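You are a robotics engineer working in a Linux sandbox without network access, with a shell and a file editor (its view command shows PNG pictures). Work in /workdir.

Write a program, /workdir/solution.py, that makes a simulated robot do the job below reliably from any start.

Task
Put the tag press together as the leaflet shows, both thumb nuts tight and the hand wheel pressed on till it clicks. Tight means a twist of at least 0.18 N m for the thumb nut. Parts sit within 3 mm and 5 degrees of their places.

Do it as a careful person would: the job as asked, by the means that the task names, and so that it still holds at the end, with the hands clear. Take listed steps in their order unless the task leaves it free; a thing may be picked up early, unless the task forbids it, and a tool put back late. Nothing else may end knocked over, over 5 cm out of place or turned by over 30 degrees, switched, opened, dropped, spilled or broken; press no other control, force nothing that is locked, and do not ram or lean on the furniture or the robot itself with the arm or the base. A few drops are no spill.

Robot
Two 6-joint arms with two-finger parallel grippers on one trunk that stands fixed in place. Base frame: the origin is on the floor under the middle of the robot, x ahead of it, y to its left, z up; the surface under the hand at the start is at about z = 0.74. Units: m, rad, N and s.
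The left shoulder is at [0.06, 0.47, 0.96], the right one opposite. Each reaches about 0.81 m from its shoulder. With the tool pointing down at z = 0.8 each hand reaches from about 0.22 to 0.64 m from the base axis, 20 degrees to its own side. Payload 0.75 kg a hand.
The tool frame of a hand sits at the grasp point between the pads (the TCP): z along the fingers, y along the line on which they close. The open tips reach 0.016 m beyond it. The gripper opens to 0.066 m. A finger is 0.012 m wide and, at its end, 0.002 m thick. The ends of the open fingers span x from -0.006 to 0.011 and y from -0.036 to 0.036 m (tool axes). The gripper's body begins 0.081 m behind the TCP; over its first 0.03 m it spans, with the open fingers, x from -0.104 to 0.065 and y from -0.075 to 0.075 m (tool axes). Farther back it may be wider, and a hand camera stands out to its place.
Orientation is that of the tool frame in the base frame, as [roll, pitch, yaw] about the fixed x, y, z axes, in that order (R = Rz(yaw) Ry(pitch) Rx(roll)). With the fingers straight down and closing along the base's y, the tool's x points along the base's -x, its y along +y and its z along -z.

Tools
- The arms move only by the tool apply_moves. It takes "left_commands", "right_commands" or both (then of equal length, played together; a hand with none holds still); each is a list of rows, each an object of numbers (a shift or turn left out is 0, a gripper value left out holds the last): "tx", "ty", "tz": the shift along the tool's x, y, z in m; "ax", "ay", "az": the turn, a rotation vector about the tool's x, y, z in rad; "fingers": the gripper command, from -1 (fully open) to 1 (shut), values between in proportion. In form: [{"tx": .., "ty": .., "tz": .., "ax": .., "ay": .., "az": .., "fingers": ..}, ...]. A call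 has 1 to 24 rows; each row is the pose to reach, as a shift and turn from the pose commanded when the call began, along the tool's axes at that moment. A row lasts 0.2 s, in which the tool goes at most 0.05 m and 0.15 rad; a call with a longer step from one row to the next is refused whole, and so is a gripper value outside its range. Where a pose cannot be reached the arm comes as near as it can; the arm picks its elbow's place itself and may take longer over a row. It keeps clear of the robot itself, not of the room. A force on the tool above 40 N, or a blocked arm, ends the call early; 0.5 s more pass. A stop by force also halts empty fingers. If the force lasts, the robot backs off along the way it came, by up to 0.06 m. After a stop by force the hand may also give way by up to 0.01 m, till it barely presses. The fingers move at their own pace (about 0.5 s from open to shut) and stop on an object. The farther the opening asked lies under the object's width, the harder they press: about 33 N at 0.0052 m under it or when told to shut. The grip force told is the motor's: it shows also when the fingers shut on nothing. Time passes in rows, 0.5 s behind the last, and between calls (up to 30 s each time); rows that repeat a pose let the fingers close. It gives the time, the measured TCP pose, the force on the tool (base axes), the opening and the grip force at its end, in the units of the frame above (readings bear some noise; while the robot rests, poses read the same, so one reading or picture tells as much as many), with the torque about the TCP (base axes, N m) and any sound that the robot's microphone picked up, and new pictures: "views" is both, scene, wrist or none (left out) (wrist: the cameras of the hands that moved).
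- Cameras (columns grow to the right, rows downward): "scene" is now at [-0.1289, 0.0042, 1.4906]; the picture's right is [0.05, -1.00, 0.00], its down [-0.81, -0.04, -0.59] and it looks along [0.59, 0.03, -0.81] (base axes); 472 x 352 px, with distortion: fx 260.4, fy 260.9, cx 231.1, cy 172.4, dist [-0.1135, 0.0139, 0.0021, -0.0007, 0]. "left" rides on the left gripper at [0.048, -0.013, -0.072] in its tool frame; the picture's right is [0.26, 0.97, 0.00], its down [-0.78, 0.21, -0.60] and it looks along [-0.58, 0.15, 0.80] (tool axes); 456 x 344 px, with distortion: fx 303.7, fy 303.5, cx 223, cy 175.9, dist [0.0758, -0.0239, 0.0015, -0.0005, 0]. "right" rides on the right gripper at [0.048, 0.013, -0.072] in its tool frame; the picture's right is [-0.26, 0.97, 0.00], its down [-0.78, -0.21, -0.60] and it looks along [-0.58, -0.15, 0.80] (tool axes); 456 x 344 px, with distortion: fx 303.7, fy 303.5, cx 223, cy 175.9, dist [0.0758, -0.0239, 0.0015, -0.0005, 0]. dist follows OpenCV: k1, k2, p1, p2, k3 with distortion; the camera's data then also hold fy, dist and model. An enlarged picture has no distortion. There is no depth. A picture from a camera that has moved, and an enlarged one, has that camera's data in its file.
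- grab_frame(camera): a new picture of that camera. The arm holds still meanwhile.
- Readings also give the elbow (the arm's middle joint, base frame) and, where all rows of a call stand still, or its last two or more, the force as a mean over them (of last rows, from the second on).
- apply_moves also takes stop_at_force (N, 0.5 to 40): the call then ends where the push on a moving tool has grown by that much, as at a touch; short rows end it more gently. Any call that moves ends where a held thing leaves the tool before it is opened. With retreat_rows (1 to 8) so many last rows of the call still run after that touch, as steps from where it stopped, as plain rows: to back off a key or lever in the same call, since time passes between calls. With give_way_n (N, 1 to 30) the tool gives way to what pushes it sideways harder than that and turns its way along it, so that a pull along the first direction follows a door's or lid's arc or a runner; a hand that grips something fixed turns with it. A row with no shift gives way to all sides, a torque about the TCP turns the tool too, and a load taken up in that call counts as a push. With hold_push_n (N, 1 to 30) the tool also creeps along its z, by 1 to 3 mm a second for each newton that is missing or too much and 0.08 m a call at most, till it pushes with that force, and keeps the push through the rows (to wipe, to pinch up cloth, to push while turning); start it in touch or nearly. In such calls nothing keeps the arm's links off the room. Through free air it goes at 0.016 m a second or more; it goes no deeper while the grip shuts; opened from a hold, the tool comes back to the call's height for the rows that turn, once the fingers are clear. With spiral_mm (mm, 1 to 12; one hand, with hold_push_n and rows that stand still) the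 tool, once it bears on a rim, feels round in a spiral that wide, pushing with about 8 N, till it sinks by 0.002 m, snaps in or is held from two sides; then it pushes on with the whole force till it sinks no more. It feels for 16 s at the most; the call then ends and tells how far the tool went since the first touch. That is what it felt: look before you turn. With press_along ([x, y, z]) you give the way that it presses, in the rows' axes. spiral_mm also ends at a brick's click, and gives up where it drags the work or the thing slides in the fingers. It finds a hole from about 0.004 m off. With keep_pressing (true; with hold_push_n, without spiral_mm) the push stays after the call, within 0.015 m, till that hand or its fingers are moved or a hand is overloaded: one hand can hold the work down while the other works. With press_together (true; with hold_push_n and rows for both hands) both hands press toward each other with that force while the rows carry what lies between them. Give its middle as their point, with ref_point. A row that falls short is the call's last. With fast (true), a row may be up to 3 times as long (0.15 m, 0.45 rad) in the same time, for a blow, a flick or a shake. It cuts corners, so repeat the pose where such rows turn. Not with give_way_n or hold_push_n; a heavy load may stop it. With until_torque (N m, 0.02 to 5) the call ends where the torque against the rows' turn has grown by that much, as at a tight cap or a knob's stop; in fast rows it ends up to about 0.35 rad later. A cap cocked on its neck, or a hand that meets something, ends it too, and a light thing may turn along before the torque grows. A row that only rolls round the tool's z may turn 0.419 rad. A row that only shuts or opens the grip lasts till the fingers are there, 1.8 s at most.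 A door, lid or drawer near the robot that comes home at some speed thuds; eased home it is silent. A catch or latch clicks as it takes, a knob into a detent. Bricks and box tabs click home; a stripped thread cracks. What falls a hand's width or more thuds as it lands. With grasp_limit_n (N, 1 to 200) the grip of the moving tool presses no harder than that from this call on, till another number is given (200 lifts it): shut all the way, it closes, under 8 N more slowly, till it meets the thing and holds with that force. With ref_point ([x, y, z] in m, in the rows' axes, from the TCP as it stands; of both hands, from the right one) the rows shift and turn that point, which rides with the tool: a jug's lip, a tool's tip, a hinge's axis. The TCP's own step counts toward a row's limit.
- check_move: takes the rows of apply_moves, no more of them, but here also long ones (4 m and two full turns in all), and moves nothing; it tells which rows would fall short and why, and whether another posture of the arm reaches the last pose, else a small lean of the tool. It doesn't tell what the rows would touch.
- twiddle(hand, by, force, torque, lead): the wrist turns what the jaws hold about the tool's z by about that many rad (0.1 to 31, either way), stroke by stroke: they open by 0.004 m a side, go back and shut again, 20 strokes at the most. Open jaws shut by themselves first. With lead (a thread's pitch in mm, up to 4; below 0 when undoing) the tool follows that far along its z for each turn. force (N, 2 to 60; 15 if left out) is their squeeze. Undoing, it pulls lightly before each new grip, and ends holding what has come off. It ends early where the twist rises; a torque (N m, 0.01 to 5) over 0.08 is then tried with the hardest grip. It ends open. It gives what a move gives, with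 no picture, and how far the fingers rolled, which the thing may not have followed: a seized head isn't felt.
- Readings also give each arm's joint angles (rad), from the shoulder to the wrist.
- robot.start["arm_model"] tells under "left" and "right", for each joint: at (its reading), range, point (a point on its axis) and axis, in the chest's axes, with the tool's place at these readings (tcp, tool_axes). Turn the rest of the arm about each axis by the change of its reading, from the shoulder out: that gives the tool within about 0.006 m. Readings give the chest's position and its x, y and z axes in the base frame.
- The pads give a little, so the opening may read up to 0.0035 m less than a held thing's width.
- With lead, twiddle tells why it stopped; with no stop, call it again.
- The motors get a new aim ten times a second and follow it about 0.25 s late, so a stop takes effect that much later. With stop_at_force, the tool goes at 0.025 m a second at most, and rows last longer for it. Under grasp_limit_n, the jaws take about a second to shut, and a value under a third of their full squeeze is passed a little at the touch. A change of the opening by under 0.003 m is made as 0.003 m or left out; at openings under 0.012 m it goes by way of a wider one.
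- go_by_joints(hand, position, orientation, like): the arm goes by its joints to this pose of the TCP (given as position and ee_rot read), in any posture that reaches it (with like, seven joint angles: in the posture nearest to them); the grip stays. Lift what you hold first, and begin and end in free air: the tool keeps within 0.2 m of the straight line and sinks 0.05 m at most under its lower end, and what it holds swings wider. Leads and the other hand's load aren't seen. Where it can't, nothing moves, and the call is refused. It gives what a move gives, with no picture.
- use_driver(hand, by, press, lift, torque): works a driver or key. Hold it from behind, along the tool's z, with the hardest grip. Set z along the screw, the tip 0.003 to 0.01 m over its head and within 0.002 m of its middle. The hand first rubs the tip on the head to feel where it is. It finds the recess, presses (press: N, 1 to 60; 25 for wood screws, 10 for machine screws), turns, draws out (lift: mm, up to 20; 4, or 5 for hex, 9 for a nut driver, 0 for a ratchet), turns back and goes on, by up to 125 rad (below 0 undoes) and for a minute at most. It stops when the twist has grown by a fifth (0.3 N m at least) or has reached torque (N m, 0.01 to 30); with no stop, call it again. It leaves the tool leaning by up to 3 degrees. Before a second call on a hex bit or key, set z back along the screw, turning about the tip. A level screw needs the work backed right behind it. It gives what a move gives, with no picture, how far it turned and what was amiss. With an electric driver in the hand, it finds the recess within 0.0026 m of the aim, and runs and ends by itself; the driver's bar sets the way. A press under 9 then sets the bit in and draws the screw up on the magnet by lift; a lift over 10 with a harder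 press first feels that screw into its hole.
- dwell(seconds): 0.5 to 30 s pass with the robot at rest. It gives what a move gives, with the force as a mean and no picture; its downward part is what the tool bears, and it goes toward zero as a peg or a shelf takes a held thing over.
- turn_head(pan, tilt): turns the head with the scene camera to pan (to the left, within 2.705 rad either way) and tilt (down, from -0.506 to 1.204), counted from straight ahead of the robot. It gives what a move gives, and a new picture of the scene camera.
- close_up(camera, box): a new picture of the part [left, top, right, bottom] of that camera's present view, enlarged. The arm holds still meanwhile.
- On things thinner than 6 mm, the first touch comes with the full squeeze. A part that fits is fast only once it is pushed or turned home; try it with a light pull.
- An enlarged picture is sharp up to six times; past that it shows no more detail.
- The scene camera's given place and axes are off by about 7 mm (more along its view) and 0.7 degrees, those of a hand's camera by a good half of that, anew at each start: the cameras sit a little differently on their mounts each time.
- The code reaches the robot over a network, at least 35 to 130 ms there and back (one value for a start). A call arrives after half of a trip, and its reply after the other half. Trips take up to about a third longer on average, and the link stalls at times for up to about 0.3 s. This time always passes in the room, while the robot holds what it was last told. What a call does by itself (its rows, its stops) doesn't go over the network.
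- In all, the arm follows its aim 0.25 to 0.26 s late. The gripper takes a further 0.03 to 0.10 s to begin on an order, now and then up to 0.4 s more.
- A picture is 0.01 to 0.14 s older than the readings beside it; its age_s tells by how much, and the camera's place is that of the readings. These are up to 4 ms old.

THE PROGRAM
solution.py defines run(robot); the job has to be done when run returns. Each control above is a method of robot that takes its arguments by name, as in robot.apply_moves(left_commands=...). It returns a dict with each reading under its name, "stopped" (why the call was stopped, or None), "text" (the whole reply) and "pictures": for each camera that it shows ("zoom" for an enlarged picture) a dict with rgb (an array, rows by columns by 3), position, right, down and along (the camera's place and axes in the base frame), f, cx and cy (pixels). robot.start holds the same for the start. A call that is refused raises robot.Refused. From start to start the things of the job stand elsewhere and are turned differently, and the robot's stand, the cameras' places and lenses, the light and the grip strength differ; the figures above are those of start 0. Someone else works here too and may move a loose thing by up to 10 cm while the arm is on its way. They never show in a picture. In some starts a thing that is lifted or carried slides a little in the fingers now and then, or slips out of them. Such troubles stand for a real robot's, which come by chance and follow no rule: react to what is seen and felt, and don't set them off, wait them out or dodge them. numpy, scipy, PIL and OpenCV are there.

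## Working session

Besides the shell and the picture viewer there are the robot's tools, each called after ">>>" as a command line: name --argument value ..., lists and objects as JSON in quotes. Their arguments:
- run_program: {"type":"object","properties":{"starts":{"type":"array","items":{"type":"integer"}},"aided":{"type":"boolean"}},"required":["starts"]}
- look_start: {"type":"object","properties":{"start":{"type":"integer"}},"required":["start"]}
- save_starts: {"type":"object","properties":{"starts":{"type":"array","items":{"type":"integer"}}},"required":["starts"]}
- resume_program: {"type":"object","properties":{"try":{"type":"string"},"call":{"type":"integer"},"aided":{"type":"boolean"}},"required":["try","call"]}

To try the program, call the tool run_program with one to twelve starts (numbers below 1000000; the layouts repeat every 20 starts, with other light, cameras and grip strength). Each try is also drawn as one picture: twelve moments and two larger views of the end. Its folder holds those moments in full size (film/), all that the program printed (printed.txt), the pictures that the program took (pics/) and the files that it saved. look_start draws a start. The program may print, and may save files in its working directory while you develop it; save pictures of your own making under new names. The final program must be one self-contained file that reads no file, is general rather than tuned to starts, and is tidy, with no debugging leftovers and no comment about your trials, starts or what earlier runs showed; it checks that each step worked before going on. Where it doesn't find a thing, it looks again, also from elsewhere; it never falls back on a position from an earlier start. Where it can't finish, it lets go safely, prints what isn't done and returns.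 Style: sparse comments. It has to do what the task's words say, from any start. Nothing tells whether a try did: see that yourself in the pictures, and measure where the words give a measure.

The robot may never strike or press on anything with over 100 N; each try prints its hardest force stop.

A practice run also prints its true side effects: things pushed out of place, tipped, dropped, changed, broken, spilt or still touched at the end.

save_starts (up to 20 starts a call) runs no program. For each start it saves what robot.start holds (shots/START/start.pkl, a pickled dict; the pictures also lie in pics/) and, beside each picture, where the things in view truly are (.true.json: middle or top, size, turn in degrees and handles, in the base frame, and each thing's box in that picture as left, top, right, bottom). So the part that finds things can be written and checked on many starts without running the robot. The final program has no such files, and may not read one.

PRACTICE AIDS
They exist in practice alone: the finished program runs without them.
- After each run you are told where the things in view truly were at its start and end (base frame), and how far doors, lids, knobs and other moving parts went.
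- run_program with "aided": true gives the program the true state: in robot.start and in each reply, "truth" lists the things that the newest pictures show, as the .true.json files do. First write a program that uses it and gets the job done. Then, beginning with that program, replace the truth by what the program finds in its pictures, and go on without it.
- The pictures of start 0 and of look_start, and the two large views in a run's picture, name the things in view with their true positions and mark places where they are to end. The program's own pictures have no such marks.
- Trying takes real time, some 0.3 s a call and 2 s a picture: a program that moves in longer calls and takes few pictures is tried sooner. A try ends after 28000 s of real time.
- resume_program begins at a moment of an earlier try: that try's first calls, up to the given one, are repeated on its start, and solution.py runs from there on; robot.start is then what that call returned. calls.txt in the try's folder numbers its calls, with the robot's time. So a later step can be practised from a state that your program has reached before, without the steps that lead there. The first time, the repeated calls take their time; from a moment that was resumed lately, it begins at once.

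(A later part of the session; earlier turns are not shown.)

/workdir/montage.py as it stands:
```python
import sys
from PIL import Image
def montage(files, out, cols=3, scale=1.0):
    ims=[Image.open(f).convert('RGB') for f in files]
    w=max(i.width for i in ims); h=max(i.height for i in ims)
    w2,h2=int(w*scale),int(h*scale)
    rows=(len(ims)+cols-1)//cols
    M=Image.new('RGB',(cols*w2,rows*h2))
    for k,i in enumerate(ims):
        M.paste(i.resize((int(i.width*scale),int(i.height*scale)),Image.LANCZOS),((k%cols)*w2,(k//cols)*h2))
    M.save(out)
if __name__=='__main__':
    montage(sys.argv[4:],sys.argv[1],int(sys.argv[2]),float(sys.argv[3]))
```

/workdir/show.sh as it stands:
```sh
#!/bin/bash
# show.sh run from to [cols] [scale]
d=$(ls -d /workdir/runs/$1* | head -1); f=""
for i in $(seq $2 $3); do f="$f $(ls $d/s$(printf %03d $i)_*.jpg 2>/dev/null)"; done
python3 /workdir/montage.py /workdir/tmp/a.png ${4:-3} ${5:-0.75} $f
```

```bash
cd /workdir && cat src/f_arm.py
```

```text
# ---------------------------------------------------------------- the arms

class Trouble(Exception):
    """A step went wrong in a way that another try may mend."""


class Slipped(Trouble):
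    """A held part has left the fingers."""


class Arm:
    """One arm. Poses are true ones in the frame's axes; joint angles are those of the readings."""
    # joint offsets, base, camera mount, sag of shoulder, elbow and wrist
    UNCERTAIN = np.r_[np.array([1, 1, 1, 2, 2, 3]) * DEG, 10, 10, 10, np.array([0.4, 0.4, 0.8]) * DEG,
                      5, 5, 5, np.full(3, 0.5 * DEG), np.full(4, 0.5 * DEG)]
    # how far the joints hang below their command, and how far friction holds them back either way
    SAG = np.array([0, 0.5, 0.3, 0, 0, 0]) * DEG
    PLAY = np.array([[-0.24, -0.8, -0.4, -0.04, -0.12, -0.28], [0.24, 0.42, 0.28, 0.04, 0.12, 0.28]]) * DEG
    STIFFNESS = np.array([72, 140, 133, 36, 36, 18])
    TRUNK, TRUNK_RADIUS = np.array([-35, 0, -230]), 184

    def __init__(self, robot, name):
        start = robot.start
        self.robot, self.name = robot, name
        self.side = 1 if name == 'left' else -1
        chest = pose(1000 * np.array(start['chest position']), np.array(start['chest axes']).T)
        self.chain = Chain(start['arm_model'][name], chest)
        self.read(start)
        self.aim, self.play_range, self.fingers = self.q, self.PLAY.copy(), -1.0
        self.lens = View(start['pictures'][name])
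        self.told_mount = inv(self.reading) @ self.lens.told
        self.mount, self.origin, self.nudge = self.told_mount, np.eye(4), np.eye(4)
        self.errors, self.sightings = np.zeros(len(self.UNCERTAIN)), []
        self.other = self.held = self.grip = self.in_hand = None
        self._hands, self.busy, self.heard = {}, False, ''
        self.home = self.chain.inverse(pose((270, 420 * self.side, 1000), DOWN))[0]

    def read(self, reply):
        get = lambda key: np.array(reply[f'{self.name}_{key}'], float)
        self.reading = pose(1000 * get('position'), Rotation.from_euler('xyz', get('ee_rot')).as_matrix())
        q, joints = self.chain.inverse(self.reading)[0], get('joint angles')[Chain.JOINTS]
        self.q = q if np.abs(q - joints).max() < 0.02 else joints
        self.width, self.moment, self.reply = 1000 * float(get('width')), get('moment'), reply
        steady = f'{self.name}_mean force' in reply and not reply['stopped']
        self.force = get('mean force' if steady else 'ft_force')

    # calibration

    def bent(self, q, errors):
        _, points, axes = self.chain.frames(q)
        lever = np.cross(points[5] - points, -EZ)
        sag = (lever * axes).sum(1)[1:5] / [500, 300, 100, 100]
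        return errors[:6] + np.r_[0, errors[18:] * sag, 0]

    def base(self, errors):
        return pose(self.chain.shoulder) @ screw(errors[6:12]) @ pose(-self.chain.shoulder)

    def model(self, q, errors):
        """The camera's pose in the robot's base frame."""
        return self.base(errors) @ self.chain.forward(q + self.bent(q, errors)) @ self.told_mount @ screw(errors[12:18])

    def camera(self, q=None):
        return self.origin @ self.nudge @ self.model(self.q if q is None else q, self.errors)

    def tool(self, q=None):
        return self.camera(q) @ inv(self.mount)

    def rough_joints(self, T):
        """Joint angles for one tool pose or many, sag left out, and the reach left over."""
        e = self.errors
        q, spare = self.chain.inverse(inv(self.origin @ self.nudge @ self.base(e)) @ T @ self.mount
                                      @ inv(self.told_mount @ screw(e[12:18])))
        q = q - e[:6]
        return q, np.minimum(spare, 2.5 * (self.chain.limits[1, 1] - q[..., 1]) / DEG)

    def joints(self, T):
        q = self.rough_joints(T)[0]
        return q + self.errors[:6] - self.bent(q + self.errors[:6] - self.bent(q, self.errors), self.errors)

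    def strain(self, T, give=0):
        """How awkward it is to hold the tool so, or up to give mm nearer: 0 is easy, infinite is out of reach."""
        q, spare = self.rough_joints(T)
        spare = spare + give
        room = np.minimum(q - self.chain.limits[:, 0], self.chain.limits[:, 1] - q)[..., [0, 3, 4, 5]].min(-1) / DEG
        bend, roll = q[..., 4] / DEG, np.abs(q[..., 3]) / DEG
        margins = np.array([(spare - 4) / 30, (room - 6) / 20, (bend - 12) / 25, (self.trunk_gap(T) + give) / 30])
        return np.where((margins > 0).all(0) & (roll < 125), 3 * (np.maximum(1 - margins, 0) ** 2).sum(0), np.inf)

    def trunk_gap(self, T):
        """How far the hand stays from the space round the robot's own trunk."""
        rows = (inv(self.origin @ pose(self.chain.shoulder + self.TRUNK)) @ T)[..., [0, 2], :]
        beyond = np.maximum(rows[..., :3] @ self.hand(FULL_OPENING)[1].points.T + rows[..., 3:], 0)
        return np.linalg.norm(beyond, axis=-2).min(-1) - self.TRUNK_RADIUS

    def within_reach(self, T):
        """The pose, drawn toward the shoulder if it lies too far out."""
        for _ in range(12):
            spare = self.rough_joints(T)[1]
            if spare > 3:
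                break
            inward = apply(self.origin, self.chain.shoulder) - apply(T, self.chain.wrist)
            T = pose(unit(inward * [1, 1, 0]) * (4 - spare) / 2) @ T
        return T

    def calibrate(self, camera, info):
        """Takes in the camera's measured pose; info is in the camera's axes."""
        camera, floor = inv(self.origin) @ camera, np.linalg.inv(spread(0.25, 0.12))
        weight = np.linalg.cholesky(np.linalg.inv(np.linalg.inv(info + spread(30, 10)) + floor)).T
        self.sightings = [s for s in self.sightings if np.abs(s[0] - self.q).max() > 3 * DEG][-15:]
        self.sightings.append((self.q, inv(camera), weight))

        def misfit(x):
            return np.concatenate([w @ twist(back @ self.model(q, x * self.UNCERTAIN))
                                   for q, back, w in self.sightings] + [x])

        x = self.errors / self.UNCERTAIN
        for _ in range(2 if len(self.sightings) < 4 else 1):
            r = misfit(x)
            J = np.array([misfit(x + d) - r for d in 1e-3 * np.eye(len(x))]).T / 1e-3
            x = x - np.linalg.lstsq(J, r, rcond=None)[0]
        self.errors = x * self.UNCERTAIN
        model = self.model(self.q, self.errors)
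        rest = np.linalg.solve(info + spread(0.4, 0.15), info @ twist(inv(model) @ camera))
        self.nudge = model @ screw(rest) @ inv(model)

    def hand(self, width=None):
        """The fingers' shape, the palm's shape, and points on both."""
        width = round(self.width if width is None else width)
        if width not in self._hands:
            fingers, palm = finger_solids(width), palm_solids(self.told_mount[:3, 3])
            self._hands[width] = (Shape(fingers), Shape(palm), surface_points(fingers, 4), surface_points(palm, 10))
        return self._hands[width]

    def bulk(self):
        """Points on the hand and on what it holds, in the tool's axes."""
        held = [apply(self.in_hand, self.held.kind.points)] if self.held else []
        return np.vstack([self.hand()[2][::3], self.hand()[3]] + held)

    # moving

    def tension(self):
        """How far the motors' aims lead the joints, going by the force that they report."""
        _, points, axes = self.chain.frames(self.q)
        torque = np.r_[np.cross(axes[:3], points[4] - points[:3]) @ self.force / 1000, axes[3:] @ self.moment]
        return -torque / self.STIFFNESS * [1, 1, 1, 0.3, 1, 1]

    def rebase(self, reply):
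        """Reckons the aim anew, after the robot has changed it."""
        self.read(reply)
        self.aim = self.q + self.tension()

    def play(self, aims, free=False, **options):
        """Sends joint aims, one row each, and lets the arm settle. Returns why the call was stopped, if it was."""
        aims, start = list(aims) + [aims[-1]] * 2, self.aim
        for end in range((len(aims) - 1) % 24 + 1, len(aims) + 1, 24):
            back, rows = inv(self.chain.forward(self.aim - self.SAG)), []
            for aim in aims[max(end - 24, 0):end]:
                x = twist(back @ self.chain.forward(aim - self.SAG)) * [0.001, 0.001, 0.001, 1, 1, 1]
                rows.append(dict(zip(('tx', 'ty', 'tz', 'ax', 'ay', 'az', 'fingers'), map(float, [*x, self.fingers]))))
            self.read(self.robot.apply_moves(**{f'{self.name}_commands': rows}, **options))
            self.heard += ''.join(line for line in self.reply['text'].splitlines() if line.startswith('heard'))
            if said(self): note('  said', self.name, said(self))  #dev
            self.aim = aims[end - 1]
            if self.reply['stopped']:
                self.rebase(self.reply)
                self.other.rebase(self.reply)
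                return self.reply['stopped']
        trust = min(0.4 + 2 * np.abs(self.aim - start)[:5].max(), 1) * np.repeat([1, free], 3)
        self.aim = self.aim + trust * (self.q + self.tension() - self.aim)
        return None

    def rows_along(self, aims, pace):
        """Fills in aims on the way, at most pace mm a row. A pace over 50 makes fast rows."""
        rows, last, most = [], self.aim, np.array([46, 0.142]) * (3 if pace > 50 else 1)
        for aim in aims:
            x = twist(inv(self.chain.forward(last)) @ self.chain.forward(aim))
            n = int(max(np.linalg.norm(x[:3]) / pace, np.abs(aim - last).max() / (0.03 + pace / 300))) + 1
            while True:
                part = [last + (aim - last) * k / n for k in range(n + 1)]
                T = [self.chain.forward(q - self.SAG) for q in part]
                steps = np.array([twist(inv(a) @ b) for a, b in zip(T, T[1:])]).reshape(n, 2, 3)
                if (np.linalg.norm(steps, axis=2) < most).all():
                    break
                n += 1
            rows += part[1:]
            last = aim
        return rows

    def wind_up(self, force, point):
        """How far the aims must lead the joints for a point in the hand to push with this force."""
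        T, points, axes = self.chain.frames(self.q)
        return np.cross(axes, apply(T, point) - points) @ (force @ self.origin[:3, :3]) / 1000 / self.STIFFNESS

    def aims_for(self, path, force=None):
        """Aims for a path of joint angles, each joint led by what its friction and the force take."""
        lead, last, aims = np.clip(self.aim - self.q, *self.play_range), self.q, []
        load = 0 if force is None else self.wind_up(force, self.in_hand[:3, 3] if self.held else PAD)
        for q in path:
            moves = np.abs(q - last) > 0.08 * DEG
            lead, last = np.where(moves, np.where(q < last, *self.play_range), lead), np.where(moves, q, last)
            aims.append(q + lead + load)
        return aims

    def line(self, A, B, step=12.0):
        """Joint angles along the straight way from tool pose A to B."""
        x = twist(inv(A) @ B)
        n = int(max(np.linalg.norm(x[:3]) / step, np.linalg.norm(x[3:]) / 0.08)) + 1
        return [self.joints(self.within_reach(A @ screw(x * (k + 1) / n))) for k in range(n)]

    def run(self, path, pace, force=None):
        """Follows a path of joint angles. Without a force it lies in free air, and teaches the joints' friction."""
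        last = path[-1] - ([self.q] + path)[-2]
        stopped = self.play(self.rows_along(self.aims_for(path, force), pace), force is None, fast=pace > 50)
        if self.has_lost_hold():
            raise Slipped(f'the {self.held.kind.name} slipped out of the fingers')
        if stopped:
            raise Trouble(f'the {self.name} arm was stopped: {stopped}')
        if force is None:
            felt = np.clip(self.tension(), 2 * self.PLAY[0], 2 * self.PLAY[1])
            self.play_range += 0.2 * (np.outer(SIDES, last) > 0.5 * DEG) * (felt - self.play_range)

    def has_lost_hold(self):
        return self.held is not None and self.width < self.grip.width - 8

    def trail(self, force):
        """How far the tool has to trail its command to push with this force."""
        command = self.chain.forward(self.q + self.wind_up(force, PAD))
        return np.linalg.norm((command - self.chain.forward(self.q))[:3, 3])

    def push(self, poses, force):
        """Pushes on what the hand touches, and meanwhile takes it through these poses, slid along with the push."""
        way, lead = unit(force), self.wind_up(force, PAD) + self.play_range.mean(0)
        slide = pose(way * ((self.tool() - poses[-1])[:3, 3] @ way))
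        return self.play(self.rows_along([self.joints(self.within_reach(slide @ T)) + lead for T in poses], 20))

    def move(self, T, pace=13.0, force=None):
        self.run(self.line(self.tool(), T), pace, force)

    def wipe(self, T, force):
        """Goes to a pose while bearing down with this force."""
        rows = [self.aim] * 4 + self.rows_along([self.aim + q - self.q for q in self.line(self.tool(), T)], 6)
        self.play(rows, hold_push_n=force, press_along=(-T[2, :3]).tolist())
        self.rebase(self.reply)

    def ease(self):
        """Stops pushing."""
        self.play(self.rows_along([self.q + self.play_range.mean(0)], 10))

    def set_opening(self, width):
        self.fingers = float(np.clip(1 - 2 * width / FULL_OPENING, -1, 1))

    def open_to(self, width):
        self.set_opening(width)
        self.play([self.aim])

    def look(self):
        return View(self.robot.grab_frame(camera=self.name)['pictures'][self.name])
```

```bash
cd /workdir && awk '/^CHECKPOINT 1032/{f=1} f{print; n++} n>26{exit}' runs/050_start48/notes.txt | cut -c1-230; echo ------; awk '/^CHECKPOINT 482/{f=1} f{print; n++} n>26{exit}' runs/050_start54/notes.txt | cut -c1-230
```

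```text
CHECKPOINT 1032 t 2022.50 cpu 390.64 15:12:43
===== a hand wheel is not in its place
PLAN hand wheel right 3.64 1 seat [  0. -86.  75.] grip [   4.87    0.      6.98   -0.   -165.     -0.  ] tool [ -2.17 -82.36  32.16 -93.02 124.13  46.03]
travel right [  -5.41 -134.84   61.82  -93.02  124.13   46.03] height 0
track 0.57 1260 [-0.05  0.15  0.   -0.    0.    0.02]
  [s381_sight] 0.56 635 [ 0.1  0.   0.2  0.2  0.  -0.2]
  locate 0.60 457 other 0.60 454 True
  [s382_locate] 0.60 454 [ 0.2  0.1  0.4  0.6 -3.2  4. ]
travel right [ -0.1  -99.27  54.71 -97.63 118.82  44.56] height 0
  [s383_sight] 0.49 524 [ 0.1  0.2 -0.1  0.1  0.1 -0.2]
  lying 0.41 0.62 [-0.15  0.12 -0.4  -6.42  0.23 -0.11]
  [s384_locate] 0.62 429 [ 0.1  0.  -0.1 -0.4  0.3 -0.3]
  approach [ 0.13 -1.79 -1.24  0.06 -0.02  0.02] [-8.75 -8.01  3.46]
GRASP hand wheel miss [ 0.13 -1.79 -1.24  0.06 -0.02  0.02] after [-0.15 -2.22 -1.39  0.11  0.03  0.03] width 52.40 54 32.40
  [s385_hold] 0.60 0.61 391 [-0.3 -0.1 -0.4  0.4  1.2  0.1]
sight_near 152.47 [-17.36  39.15  -4.     0.     0.     0.  ]
travel right [ -22.6  -128.11  114.23  -65.61   99.78   87.31] height 200
  said right ['stopped in row 7 (right hand): the force on the tool passed its limit at 40 N (the readings are from after the stop); the commanded pose is now the measured one']
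TROUBLE the right arm was stopped: stopped in row 7 (right hand): the force on the tool passed its limit at 40 N (the readings are from after the stop); the commanded pose is now the measured one 
  [s386_hold] 0.66 0.66 396 [-0.1 -0.   0.1  0.4  2.1  0.1]
travel right [ -16.16 -124.39   50.41 -137.04 -105.31  -14.88] height 100
  [s387_hold] 0.70 0.70 397 [-0.1  0.   0.2  0.2  0.4  0.1]
    feed 4.50 False [ 0.57 -0.71  3.86  0.13  0.08 -0.37] [0.73 0.5  2.51]
    feed -2.50 False [ 0.69 -1.47 -0.54  0.01 -0.14 -0.03] [-3.84 -4.77  5.53]
travel right [-215.98 -485.    252.19    6.6   179.64    3.52] height 0
track 0.58 1281 [-0.32  0.11  0.   -0.   -0.    0.03]
survey hand wheel 0.71 487 [ -15.59 -120.86   21.9    -0.07   -0.05   -1.91] taken
------
CHECKPOINT 482 t 896.30 cpu 167.60 14:48:19
===== a hand wheel is not in its place
PLAN hand wheel right 3.33 1 seat [  0. -86.  75.] grip [   4.25    0.      7.37   -0.   -170.     -0.  ] tool [  21.31  -85.04   31.29 -114.47  102.89   35.14]
travel right [  27.06 -136.01   63.13 -114.47  102.89   35.14] height 0
track 0.61 1223 [-0.01  0.12  0.    0.   -0.    0.19]
  [s176_sight] 0.58 606 [ 0.3  0.1 -0.2  0.3 -0.1 -0. ]
  locate 0.61 459 other 0.61 459 True
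  lying 0.60 0.61 [-0.01  0.16 -0.08  0.74 -0.36  0.66]
  [s177_locate] 0.60 459 [-0.1  0.2 -0.2  1.  -0.3  0.8]
travel right [  23.18 -100.81   54.06 -114.64  101.34   35.88] height 0
  [s178_sight] 0.53 518 [-0.3 -0.1 -0.1  0.   0.   0.2]
  lying 0.61 0.61 [ 0.01  0.25 -0.17  1.49 -0.65  0.5 ]
  [s179_locate] 0.61 431 [-0.1  0.2 -0.  -0.   0.  -0.6]
  approach [-0.86  0.52 -1.19  0.29 -0.04  0.17] [-7.04 -3.82  3.32]
GRASP hand wheel miss [-0.86  0.52 -1.19  0.29 -0.04  0.17] after [-1.57 -0.68 -0.83  0.23 -0.15 -0.49] width 52.50 54 32.80
  [s180_hold] 0.55 0.55 399 [-0.5 -0.1 -0.2 -0.2  0.8 -0. ]
sight_near 168.50 [-24.43  24.75  -3.98   0.     0.     0.  ]
travel right [   3.63 -127.94  113.84  -50.83  106.86   99.69] height 200
  [s181_sight] 0.54 249 [-1.7 -0.8  0.2 -0.1  0.1 -0.8]
travel right [   3.63 -127.94   78.84  -50.83  106.86   99.69] height 0
  [s182_hold] 0.26 0.60 430 [ 0.4  0.1  1.   1.5 21.1 -0.1]
  [s183_sight] 0.66 144 [ 0.8  0.6 -0.4  0.2 -0.2 -0.9]
    feed 18.50 False [  4.59 -20.89   2.4   -0.02  -0.53  -1.01] [ 3.07 -0.43  3.37]
    feed 9.50 False [  6.89 -16.17   2.16   0.14  -1.    -0.91] [-7.18 -7.03  9.7 ]
    feed 9.50 True [  7.21 -15.14   0.8   -0.61  -1.    -1.01] [-1.5  -8.54 10.13]
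  [s184_hold] 0.60 0.59 430 [-0.  -0.   0.1  0.5  0.1 -0.1]
  [s185_sight] 0.62 147 [ 1.2  1.1  0.1  0.3 -0.1 -0.8]
```

```bash
cd /workdir && cat src/i_plan.py; cat src/d_zkinds.py
```

```text
# ---------------------------------------------------------------- choosing hands and grips

def viewing(tool, T):
    """One tool pose or many, drawn back and aside till the camera has a part at T in full view."""
    seen = np.einsum('...ji,...j->...i', tool[..., :3, :3], T[:3, 3] - tool[..., :3, 3])
    view = tool.copy()
    view[..., :3, 3] += tool[..., :3, 0] * (np.clip(seen[..., :1], -25, 25) + 22) - 55 * tool[..., :3, 2]
    return view


def opening(width, T):
    """How wide the fingers open round a part at T: there is less room inside the frame."""
    return min(width + (6 if (np.abs(T[:2, 3]) < (40, 55)).all() else 11), FULL_OPENING)


class Stop:
    """A pose that a part may be taken from or brought to, with the cost of each hand, grip and twin there."""

    def __init__(self, bench, part, T, role, tools=None, arms=None, slack=0.0):
        self.bench, self.part, self.T, self.role, self.arms = bench, part, T, role, arms or bench.arms
        self.slack = slack
        kind = part.kind
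        self.tools = T @ (kind.tools if tools is None else tools)
        self.cost = np.full((len(self.arms),) + self.tools.shape[:2], np.inf)
        self.checked = np.zeros(self.cost.shape, bool)
        for a, arm in enumerate(self.arms):
            lowest = (self.tools[..., 2, :3] @ arm.hand(30)[1].points.T).min(-1) + self.tools[..., 2, 3]
            tilt = np.arccos(np.clip(self.tools[..., :3, 2] @ (kind.way if role == 'seat' else -EZ), -1, 1)) / DEG
            use = (lowest > -3) & (tilt < 66) & (role != 'seat' or kind.way[1] * arm.side <= 0)
            if use.any():
                gives = (0, 0, 0, 0) if role == 'seat' else (0, 3, 20)
                strain = np.max([arm.strain(U, give) for U, give in zip(self.way(self.tools[use]), gives)], 0)
                above = unit((self.tools[use] @ arm.mount - T)[:, :3, 3] - 40 * self.tools[use][:, :3, 2])[:, 2]
                grazing = np.maximum(0.6 - above, 0) * (role != 'seat')
                doubt = bench.misgiving(arm, self.tools[use])
                self.cost[a][use] = strain + (tilt[use] / 60) ** 2 + 25 * grazing ** 2 + doubt

    def way(self, H):
        """The tool poses that go with gripping there."""
        kind = self.part.kind
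        if self.role != 'seat':
            return [H, raised(H, 20), viewing(H, self.T)]
        return [pose(-kind.way * d) @ H for d in np.linspace(0, kind.rims[0] + 12, 4)]

    def check(self, a, g, t, width):
        """Adds what the hand would come near to the cost. Returns whether that was known already."""
        if self.checked[a, g, t]:
            return True
        self.checked[a, g, t] = True
        arm, H, seated = self.arms[a], self.tools[g, t], self.role == 'seat'
        own = self.part.kind.shape.depth(apply(inv(self.T) @ H, arm.hand(width)[3])).min()
        fingers, palm = 20, own + 1
        for k, U in enumerate(self.way(H)):
            if not seated and k == 2:
                f, p = np.subtract(self.bench.hand_gaps(arm, arm.within_reach(U), FULL_OPENING, self.part), (6, 4))
                blocked = min(f, p) < 0
            else:
                f, p = np.min([self.bench.hand_gaps(arm, U, w, self.part) for w in (width, opening(width, self.T))], 0)
                blocked = min(f + 0.8, p - 1, palm - 1) < -self.slack
            if blocked:
                self.cost[a, g, t] = np.inf
                return False
            fingers, palm = min(fingers, f), min(palm, p)
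        self.gaps = fingers, palm  #dev
        self.cost[a, g, t] += (5 * max(1 - fingers / 5, 0) ** 2 + 8 * max(0.4 - fingers, 0)
                               + 3 * max(1 - palm / 14, 0) ** 2 + 3 * max(3.5 - palm, 0))
        return False


def free_spots(bench, part, lies):
    """Poses in which the part could be put down on the board."""
    kind, found = part.kind, []
    for x in (-122, -70, -15, 40):
        for y in range(-200, 201, 40):
            for lie in lies:
                for yaw in kind.yaws(lie, 30):
                    T = pose((x, y, 0)) @ turn(EZ, yaw) @ lie
                    P = apply(T, kind.points[::3]) * [1, 1, 0.2] + [0, 0, 12]
                    if bench.beyond_board(P).max() < -4 and bench.gap(P, part) > 11:
                        found.append(T)
    return found


def best_route(start, between, goals):
    """The cheapest chain of moves from start to a goal, each as (from, to, arm, grip), and its cost."""
    grips = start.part.kind.grips
    extra = np.array([g.cost for g in grips]) + 2.5
    stops = [start] + between + goals
    costs = np.array([s.cost.min(-1) for s in stops])
    while True:
        reached, trail, best = np.r_[0, np.full(len(stops) - 1, np.inf)], [], (np.inf, 0, 0)
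        for hop in range(4 if between else 1):
            reached[1 + len(between):] = np.inf
            taken = (reached[:, None, None] + costs + extra).reshape(len(stops), -1)
            brought = taken.min(0) + costs.reshape(len(stops), -1)
            trail.append((brought.argmin(1), taken.argmin(0)))
            reached = np.r_[np.inf, brought.min(1)[1:]]
            goal = 1 + len(between) + reached[1 + len(between):].argmin()
            best = min(best, (reached[goal], hop, goal))
        total, hop, to = best
        if not np.isfinite(total):
            return [], total
        route, known = [], True
        for hold, source in trail[hop::-1]:
            a, g = divmod(hold[to], len(grips))
            for k in (to, source[hold[to]]):
                known &= stops[k].check(a, g, stops[k].cost[a, g].argmin(), grips[g].width)
                costs[k, a, g] = stops[k].cost[a, g].min()
            route.insert(0, (stops[source[hold[to]]], stops[to], a, g))
            to = source[hold[to]]
        if known:
            return route, total


class Move:
    """One part to be carried by one hand to a seat or to a spot on the way."""

    def __init__(self, route, cost):
        start, self.to, a, g = route[0]
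        self.part, self.arm, self.cost = start.part, start.arms[a], cost
        self.hops = len(route)  #dev
        self.grip, self.tool = self.part.kind.grips[g], start.tools[g, start.cost[a, g].argmin()]


class Planner:
    """Plans for one part; what lies round its seats and spots is worked out once."""

    def __init__(self, bench, part):
        self.bench, self.part, self.between = bench, part, None
        taken = [p.seat for p in bench.seated() if p.kind is part.kind]
        self.goals = [Stop(bench, part, T, 'seat') for k, T in enumerate(part.kind.seats) if k not in taken]

    def plan(self, stay=None):
        """Without a hand that has looked at the part, and had better stay, its place counts as roughly known."""
        part, kind = self.part, self.part.kind
        start = Stop(self.bench, part, part.T, 'start', slack=0.7 if stay else 6)
        if stay:
            q = stay.rough_joints(viewing(start.tools, part.T))[0]
            start.cost += 1.0
            start.cost[self.bench.arms.index(stay)] -= np.exp(-np.abs(q - stay.q).max(-1) / (12 * DEG))
        route, cost = best_route(start, [], self.goals)
        if cost > 7.5:
            if self.between is None:
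                flat, _ = kind.levelled(part.T)
                lies = kind.lies[:1] if abs(flat[2, 3] - kind.lies[0][2, 3]) < 0.1 and flat[2, 2] > 0 else kind.lies[:3]
                self.between = [Stop(self.bench, part, T, 'spot') for T in free_spots(self.bench, part, lies)]
            route, cost = best_route(start, self.between, self.goals)
        return Move(route, cost) if route else None


def clear_ways(bench, part):
    """Shifts that would slide a part into the open, the best first."""
    P, ways = apply(part.T, part.kind.points[::2]), []
    least = min(bench.gap(P + 2 * EZ, part), 0) - 0.7
    for way in spin(EZ, np.arange(24) * 15 * DEG) @ EX:
        for length in range(5, 91, 5):
            Q = P + length * way
            if bench.gap(Q + 2 * EZ, part) < least:
                break
            room = min(bench.gap(Q * [1, 1, 0] + 14 * EZ, part), 14)
            remote = np.linalg.norm(np.abs(Q.mean(0)[:2] + (40, 0)) - (0, 120))
            if length >= 25:
                ways.append((remote / 25 + length / 40 - room, length * way))
    return [shift for _, shift in sorted(ways, key=lambda w: w[0])]


def best_drag(bench, part):
    """A hand, its pose with the shut fingertips on top of a part, and the shift that draws the part into the open."""
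    shape, back = part.kind.shape, inv(part.T)
    P = apply(part.T, part.kind.points)
    P = P[~shape.hides(apply(back, part.T[:3, 3] + 1000 * EZ), part.kind.points)
          & np.all([shape.holds(apply(back, P + (x, y, -4))) for x in (-3, 3) for y in (-3, 3)], 0)]
    P = P[np.unique(np.round(P / 12), axis=0, return_index=True)[1]]
    leans = [np.eye(3)] + [rot(axis * a * DEG) for axis in spin(EZ, np.arange(8) * 45 * DEG) @ EX for a in (20, 40, 55)]
    tools = np.array([pose(p, lean @ R @ DOWN) @ pose(-TIP) for p in P for lean in leans
                      for R in spin(EZ, np.arange(8) * 45 * DEG)]).reshape(-1, 4, 4)
    awkward = np.linalg.norm((tools @ pose(TIP) - part.T)[:, :2, 3], axis=1) / 15 + 3 * (1 + tools[:, 2, 2])
    for shift in clear_ways(bench, part)[:60:6] if len(tools) else []:
        costs = np.array([np.maximum(arm.strain(raised(tools, 15)), arm.strain(pose(shift) @ tools))
                          + awkward + bench.misgiving(arm, tools) for arm in bench.arms])
        for a, k in zip(*np.unravel_index(np.argsort(costs, axis=None)[:400], costs.shape)):
            arm, T = bench.arms[a], tools[k]
            if np.isfinite(costs[a, k]) and all(min(bench.hand_gaps(arm, pose(s) @ T, 0, part)) > 2.5
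                                                for s in (0 * shift, 15 * EZ, shift / 2, shift)):
                return arm, T, shift
    raise Trouble(f'the {part.kind.name} lies where no hand gets at it')


def best_sweep(bench, stud):
    """The longest easy stroke on a nut at this place: the hand, its grip, the nut's pose to begin with, the angle."""
    best = -np.inf, None
    turned = np.array([pose(stud) @ turn(EZ, -a * DEG) for a in range(0, 720, 10)])
    for arm in bench.arms:
        for tilt in range(-55, 56, 5):
            grip = Grip((0, 0, NUT_GRIP), FLATS, rot(FLATS * tilt * DEG) @ -EZ, 27).T
            tools = turned @ grip
            strain = np.maximum(arm.strain(tools), arm.strain(raised(tools, 10)))
            for k in np.nonzero(strain[:36] < 6)[0]:
                if bench.gap(apply(raised(tools[k], NUT_HOME - stud[2]), arm.hand(NUT_OPENING)[3])) < 10:
                    strain[k::36] = np.inf
            doubt = bench.misgiving(arm, tools)
            smooth = np.abs(np.diff(arm.rough_joints(tools)[0], axis=0)).max(1) < 30 * DEG
            for first in range(36):
                for last in range(first + 6, first + 34, 3):
                    if not smooth[first:last].all() or strain[first:last + 1].max() > 6:
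                        break
                    merit = np.log(last - first) - abs(tilt) / 60 - (strain[first:last + 1].max() + doubt[first]) / 8
                    if merit > best[0]:
                        best = merit, (arm, grip, turned[first], (last - first) * 10 * DEG)
    if best[1] is None:
        raise Trouble('no hand can turn the thumb nut')
    return best[1]


# ---------------------------------------------------------------- kinds of parts

class Grip:
    """The tool's pose in a part's axes: pads at centre, closing along across, fingers along toward."""

    def __init__(self, centre, across, toward, width, cost=0.0):
        across, toward = unit(across), unit(toward)
        self.T = pose(centre, np.c_[np.cross(across, toward), across, toward]) @ pose(-PAD)
        self.width, self.cost = width, cost


def grips(centres, across, toward, width, tilts):
    """Grips at each (centre, cost), tilted about the closing line, with the hand either way round."""
    return [Grip(c, way * np.asarray(across), rot(np.asarray(across) * tilt * DEG) @ toward, width, cost)
            for c, cost in centres for tilt in tilts for way in SIDES]


def turns(axis, count):
    return [turn(axis, 2 * np.pi * k / count) for k in range(count)]


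class Kind:
    """A kind of part. Its twins are the turns that change nothing, its lies the ways it can rest on a top.

    It goes into a seat along way, past rims that begin so many mm short of the seat. It may lie ready on a stand.
    A round part turns freely about its axis; a long one may come to lie in the press shifted along its length.
    """

    def __init__(self, name, shape, colour, twins, lies, grips, seats, rims,
                 way=-EZ, axis=0 * EZ, length=0 * EZ, stand=None, lift=0):
        self.name, self.shape, self.grips, self.stand, self.lift = name, shape, grips, stand, lift
        self.seats, self.rims, self.way, self.axis, self.length = seats, rims, way, axis, length
        self.colour, self.twins = np.array(colour), np.array(twins)
        self.lies = [pose((0, 0, -apply(T, shape.points)[:, 2].min())) @ T for T in lies]
        self.radius = np.linalg.norm(shape.points, axis=1).max()
        self.points = surface_points(shape.solids, 4)
        self.tools = self.twins[None] @ np.array([g.T for g in grips])[:, None]

    def yaws(self, lie, step):
        """Turns about the vertical that give different looks."""
        turned = lie @ self.twins @ inv(lie)
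        return np.arange(0, 2 * np.pi / (turned[:, 2, 2] > 0.999).sum() - 1e-6, step * DEG)

    def near_seats(self):
        """Poses in a seat, short of it, or shifted there."""
        shifts = np.arange(-48, 49, 12) if self.length.any() else [0]
        return [pose(s * self.length - d * self.way) @ T
                for T in self.seats for d in np.arange(0, self.rims[0] + 8, 8) for s in shifts]

    def nearest(self, T, like):
        """The twin of a pose that is turned least against another pose."""
        return T @ self.twins[np.einsum('ij,nji->n', like[:3, :3].T @ T[:3, :3], self.twins[:, :3, :3]).argmax()]

    def levelled(self, T):
        """The nearest pose that lies flat (on a top at height 0), and the angle to it."""
        ups = np.array([(lie @ self.twins)[:, 2, :3] for lie in self.lies])
        i, j = np.unravel_index((ups @ T[2, :3]).argmax(), ups.shape[:2])
        up = T[:3, :3] @ ups[i, j]
        return pose((*T[:2, 3], self.lies[i][2, 3]), align(up, EZ) @ T[:3, :3]), np.arccos(min(up[2], 1))


class Part:
    def __init__(self, kind, T):
        self.kind, self.T, self.seat, self.fast = kind, T, None, False


UPRIGHT, ON_SIDE, ON_END, UPSIDE_DOWN = np.eye(4), turn(EX, np.pi / 2), turn(EY, np.pi / 2), turn(EX, np.pi)
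ANY_FACE = UPRIGHT, ON_SIDE, ON_END, UPSIDE_DOWN
HALF_TURN = turns(EZ, 2)
TILTS = range(-60, 61, 5)
ROLLER_GRIPS = [((0, y, 2.5), abs(y) / 40) for y in (-20, -10, 0, 10, 20)]
FLATS, NUT_GRIP, NUT_OPENING = rot(EZ * 15 * DEG) @ EY, 5.5, 46
NUT_HOME, PITCH, THREAD, TWIST = POST_TOP + 16, 1.25, 7.0, 0.24
RAILS = plinth(17, 16, 4)
GREY, STEEL = ((-0.23, -0.08, -0.11), (0.35, 0.05, 0.05)), ((-0.28, -0.09, -0.15), (0.45, 0.08, 0.09))
BLACK, BRASS = ((-0.78, -0.08, -0.19), (0.22, 0.07, 0.08)), ((-0.36, 0.13, 0.38), (0.35, 0.08, 0.15))
PINK, RED = ((-0.3, 0.53, -0.33), (0.35, 0.14, 0.08)), ((-0.43, 0.9, -0.31), (0.35, 0.2, 0.1))
TEAL = (-0.05, -0.37, -0.11), (0.3, 0.1, 0.07)
GREENISH, PURPLISH = (0, -12, 0), (0, 7, -7)

BEARING = Kind(
    'forked bearing', bearing_shape(), GREY, HALF_TURN, ANY_FACE,
    grips([((10, 0, 16), 0), ((-10, 0, 16), 0)], EY, -EZ, 20.4, TILTS)
    + grips([((9, 0, -14), 1)], EY, -EX, 20.4, TILTS)
    + grips([((0, 7, 12), 1.5), ((0, 7, -12), 1.5)], EX, -EY, 32, TILTS),
    seats=[pose((0, 43 * j, SILL + 26)) for j in SIDES], rims=[POST_TOP - SILL])
BLACK_ROLLER = Kind(
    'black roller', roller_shape(57), BLACK, [a @ b for a in turns(EY, 36) for b in HALF_TURN], [UPRIGHT],
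    grips(ROLLER_GRIPS, EX, -EZ, 28, range(0, 56, 5)),
    seats=[pose((0, 0, SILL + 10 + SHAFT))], rims=[66, 51, 42, 9], axis=EY, length=EY, stand=RAILS)
BED = Kind(
    'bed plate', plate_shape(78, 29, GREENISH), TEAL, HALF_TURN, [UPRIGHT],
    grips([((x, 0, 6), (-x - 35) / 30) for x in (-35, -45, -55)] + [((x, 0, 6), 2) for x in (0, -20, -67)],
          EY, -EZ, 58, TILTS),
    seats=[pose((0, 0, REST + 4))], rims=[48, 23, 3], length=EX, stand=plinth(55, 28, 10), lift=10)
STEEL_ROLLER = Kind(
    'steel roller', roller_shape(78), STEEL, turns(EY, 36), [UPRIGHT],
    grips(ROLLER_GRIPS, EX, -EZ, 28, range(-55, 56, 5)),
    seats=[pose((0, 0, REST + 22))], rims=[30, 15, 6], axis=EY, length=EY, stand=RAILS)
BLOCK = Kind(
    'brass block', Shape(slider_solids(9.5, 9.5), pitch=1), BRASS, HALF_TURN, ANY_FACE,
    grips([((0, 0, 4), 0), ((0, 0, 8), 0.3), ((0, 0, 10.5), 0.8), ((-7, 0, 9), 0.8)], EY, -EZ, 20.4, TILTS)
    + grips([((6, 0, -2), 1)], EY, -EX, 20.4, range(-20, 71, 10))
    + grips([((0, 3, 3.5), 1), ((0, 3, -3.5), 1)], EX, -EY, 32, range(-55, 56, 10)),
    seats=[pose((0, 43 * j, REST + 22 + SHAFT + 9.5)) for j in SIDES], rims=[20.5, 9])
BRIDGE = Kind(
    'bridge', plate_shape(28, 52, PURPLISH, [STUD, -STUD]), PINK, HALF_TURN, [UPRIGHT, ON_SIDE, UPSIDE_DOWN],
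    grips([((0, y, z), -y / 40 + z / 10) for y in (0, -12, -24) for z in (2, 7)] + [((0, y, 7), 2) for y in (-36, -46)],
          EX, -EZ, 56, TILTS)
    + grips([((0, y, -7), 1) for y in (-20, -38)], EX, EZ, 56, range(-60, 61, 10)),
    seats=[pose((0, 0, POST_TOP + 4))], rims=[STUD_TOP - POST_TOP], stand=plinth(27, 45, 10), lift=10)
NUT = Kind(
    'thumb nut', nut_shape(), BLACK, turns(EZ, 12), [UPRIGHT, ON_SIDE, UPSIDE_DOWN],
    grips([((0, 0, NUT_GRIP), 0)], FLATS, -EZ, 27, range(0, 56, 5))
    + grips([((0, 0, -2), 1)], FLATS, EZ, 27, range(20, 56, 5)),
    seats=[pose((*(j * STUD), NUT_HOME + THREAD)) for j in SIDES], rims=[STUD_TOP - POST_TOP - 8 - THREAD], axis=EZ)
WHEEL = Kind(
    'hand wheel', wheel_shape(), RED, turns(EZ, 24), [UPRIGHT, turn(EX, 45 * DEG), ON_SIDE, UPSIDE_DOWN],
    [g for tilt in range(0, 61, 5) for g in grips([((0, 0, 0), (tilt / 20) ** 2)], EY, -EZ, 54, [tilt])]
    + grips([((0, 0, -4), 1)], EY, EZ, 54, range(20, 56, 5)),
    seats=[pose((0, -86, REST + 22)) @ turn(EX, np.pi / 2)], rims=[14], way=EY, axis=EZ)
FAINT = {STEEL_ROLLER: 0.8}
CENTRED = {BED: np.array([1.1, np.inf]), STEEL_ROLLER: np.array([np.inf, 0.45])}
KINDS = BEARING, BLACK_ROLLER, BED, STEEL_ROLLER, BLOCK, BRIDGE, NUT, WHEEL
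```

```bash
cd /workdir && grep -c "height 200" runs/04[89]_*/notes.txt runs/050_*/notes.txt; grep -h -B1 "height 200" runs/04[89]_*/notes.txt | cut -c1-150 | head -40; ./show.sh 050_start44 201 206 3 0.75
```

```text
runs/048_start40/notes.txt:0
runs/048_start43/notes.txt:2
runs/048_start45/notes.txt:0
runs/048_start46/notes.txt:0
runs/048_start47/notes.txt:1
runs/048_start56/notes.txt:0
runs/048_start57/notes.txt:4
runs/048_start62/notes.txt:2
runs/049_start41/notes.txt:1
runs/049_start44/notes.txt:0
runs/049_start48/notes.txt:0
runs/049_start49/notes.txt:0
runs/049_start50/notes.txt:0
runs/049_start51/notes.txt:0
runs/049_start52/notes.txt:0
runs/049_start54/notes.txt:2
runs/050_start41/notes.txt:0
runs/050_start44/notes.txt:0
runs/050_start48/notes.txt:1
runs/050_start50/notes.txt:0
runs/050_start52/notes.txt:0
runs/050_start54/notes.txt:2
sight_near 168.50 [ 2.84  0.02 -4.11  0.   22.    0.  ]
travel left [ -62.65   -0.    142.11 -158.4    -0.79  -85.36] height 200
--
CHECKPOINT 807 t 1502.70 cpu 164.16 12:21:37
travel left [-209.98  493.79  254.88   -2.26  177.84    2.08] height 200
--
CHECKPOINT 796 t 1507.10 cpu 169.26 12:25:42
travel left [-242.35  371.02  257.68   -2.32 -179.94    1.15] height 200
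--
sight_near 197.50 [ 3.35 -0.02 -3.71  0.    0.    0.  ]
travel left [ -63.89    0.43  143.21 -167.69   -0.54  -64.46] height 200
--
  [s111_hold] 0.83 0.83 86 [ 0.2  0.1 -0.1 -0.   0.3  0. ]
travel right [-121.61   81.89   34.52 -107.4  -109.95  -31.61] height 200
--
SWEEP right 120.00 [ -19.81   42.27  136.98 -128.81   98.84   28.56]
travel right [  -7.4    -4.01  175.32 -128.81   98.84   28.56] height 200
--
CHECKPOINT 935 t 1793.60 cpu 258.35 12:31:34
travel left [-216.83  484.58  255.32   -5.08  179.74   -3.66] height 200
--
sight_near 139.50 [ 3.52 -0.   -3.55  0.    0.    0.  ]
travel left [-42.81  -0.01 138.47 166.43  -0.1   68.54] height 200
--
CHECKPOINT 686 t 1303.80 cpu 153.74 12:19:25
travel left [-191.3   473.74  254.1    -4.73  179.14    0.3 ] height 200
--
CHECKPOINT 621 t 1217.80 cpu 150.95 13:38:32
travel left [-190.18  476.8   255.63    4.67 -177.93   -1.85] height 200
--
sight_near 216.50 [ 3.53 -0.   -3.54  0.    0.    0.  ]
travel left [ -62.55    0.07  141.   -166.24   -0.35  -68.71] height 200
--
CHECKPOINT 698 t 1293.40 cpu 166.48 13:40:11
travel left [-204.    465.4   255.42   -5.26  177.57    1.57] height 200
```

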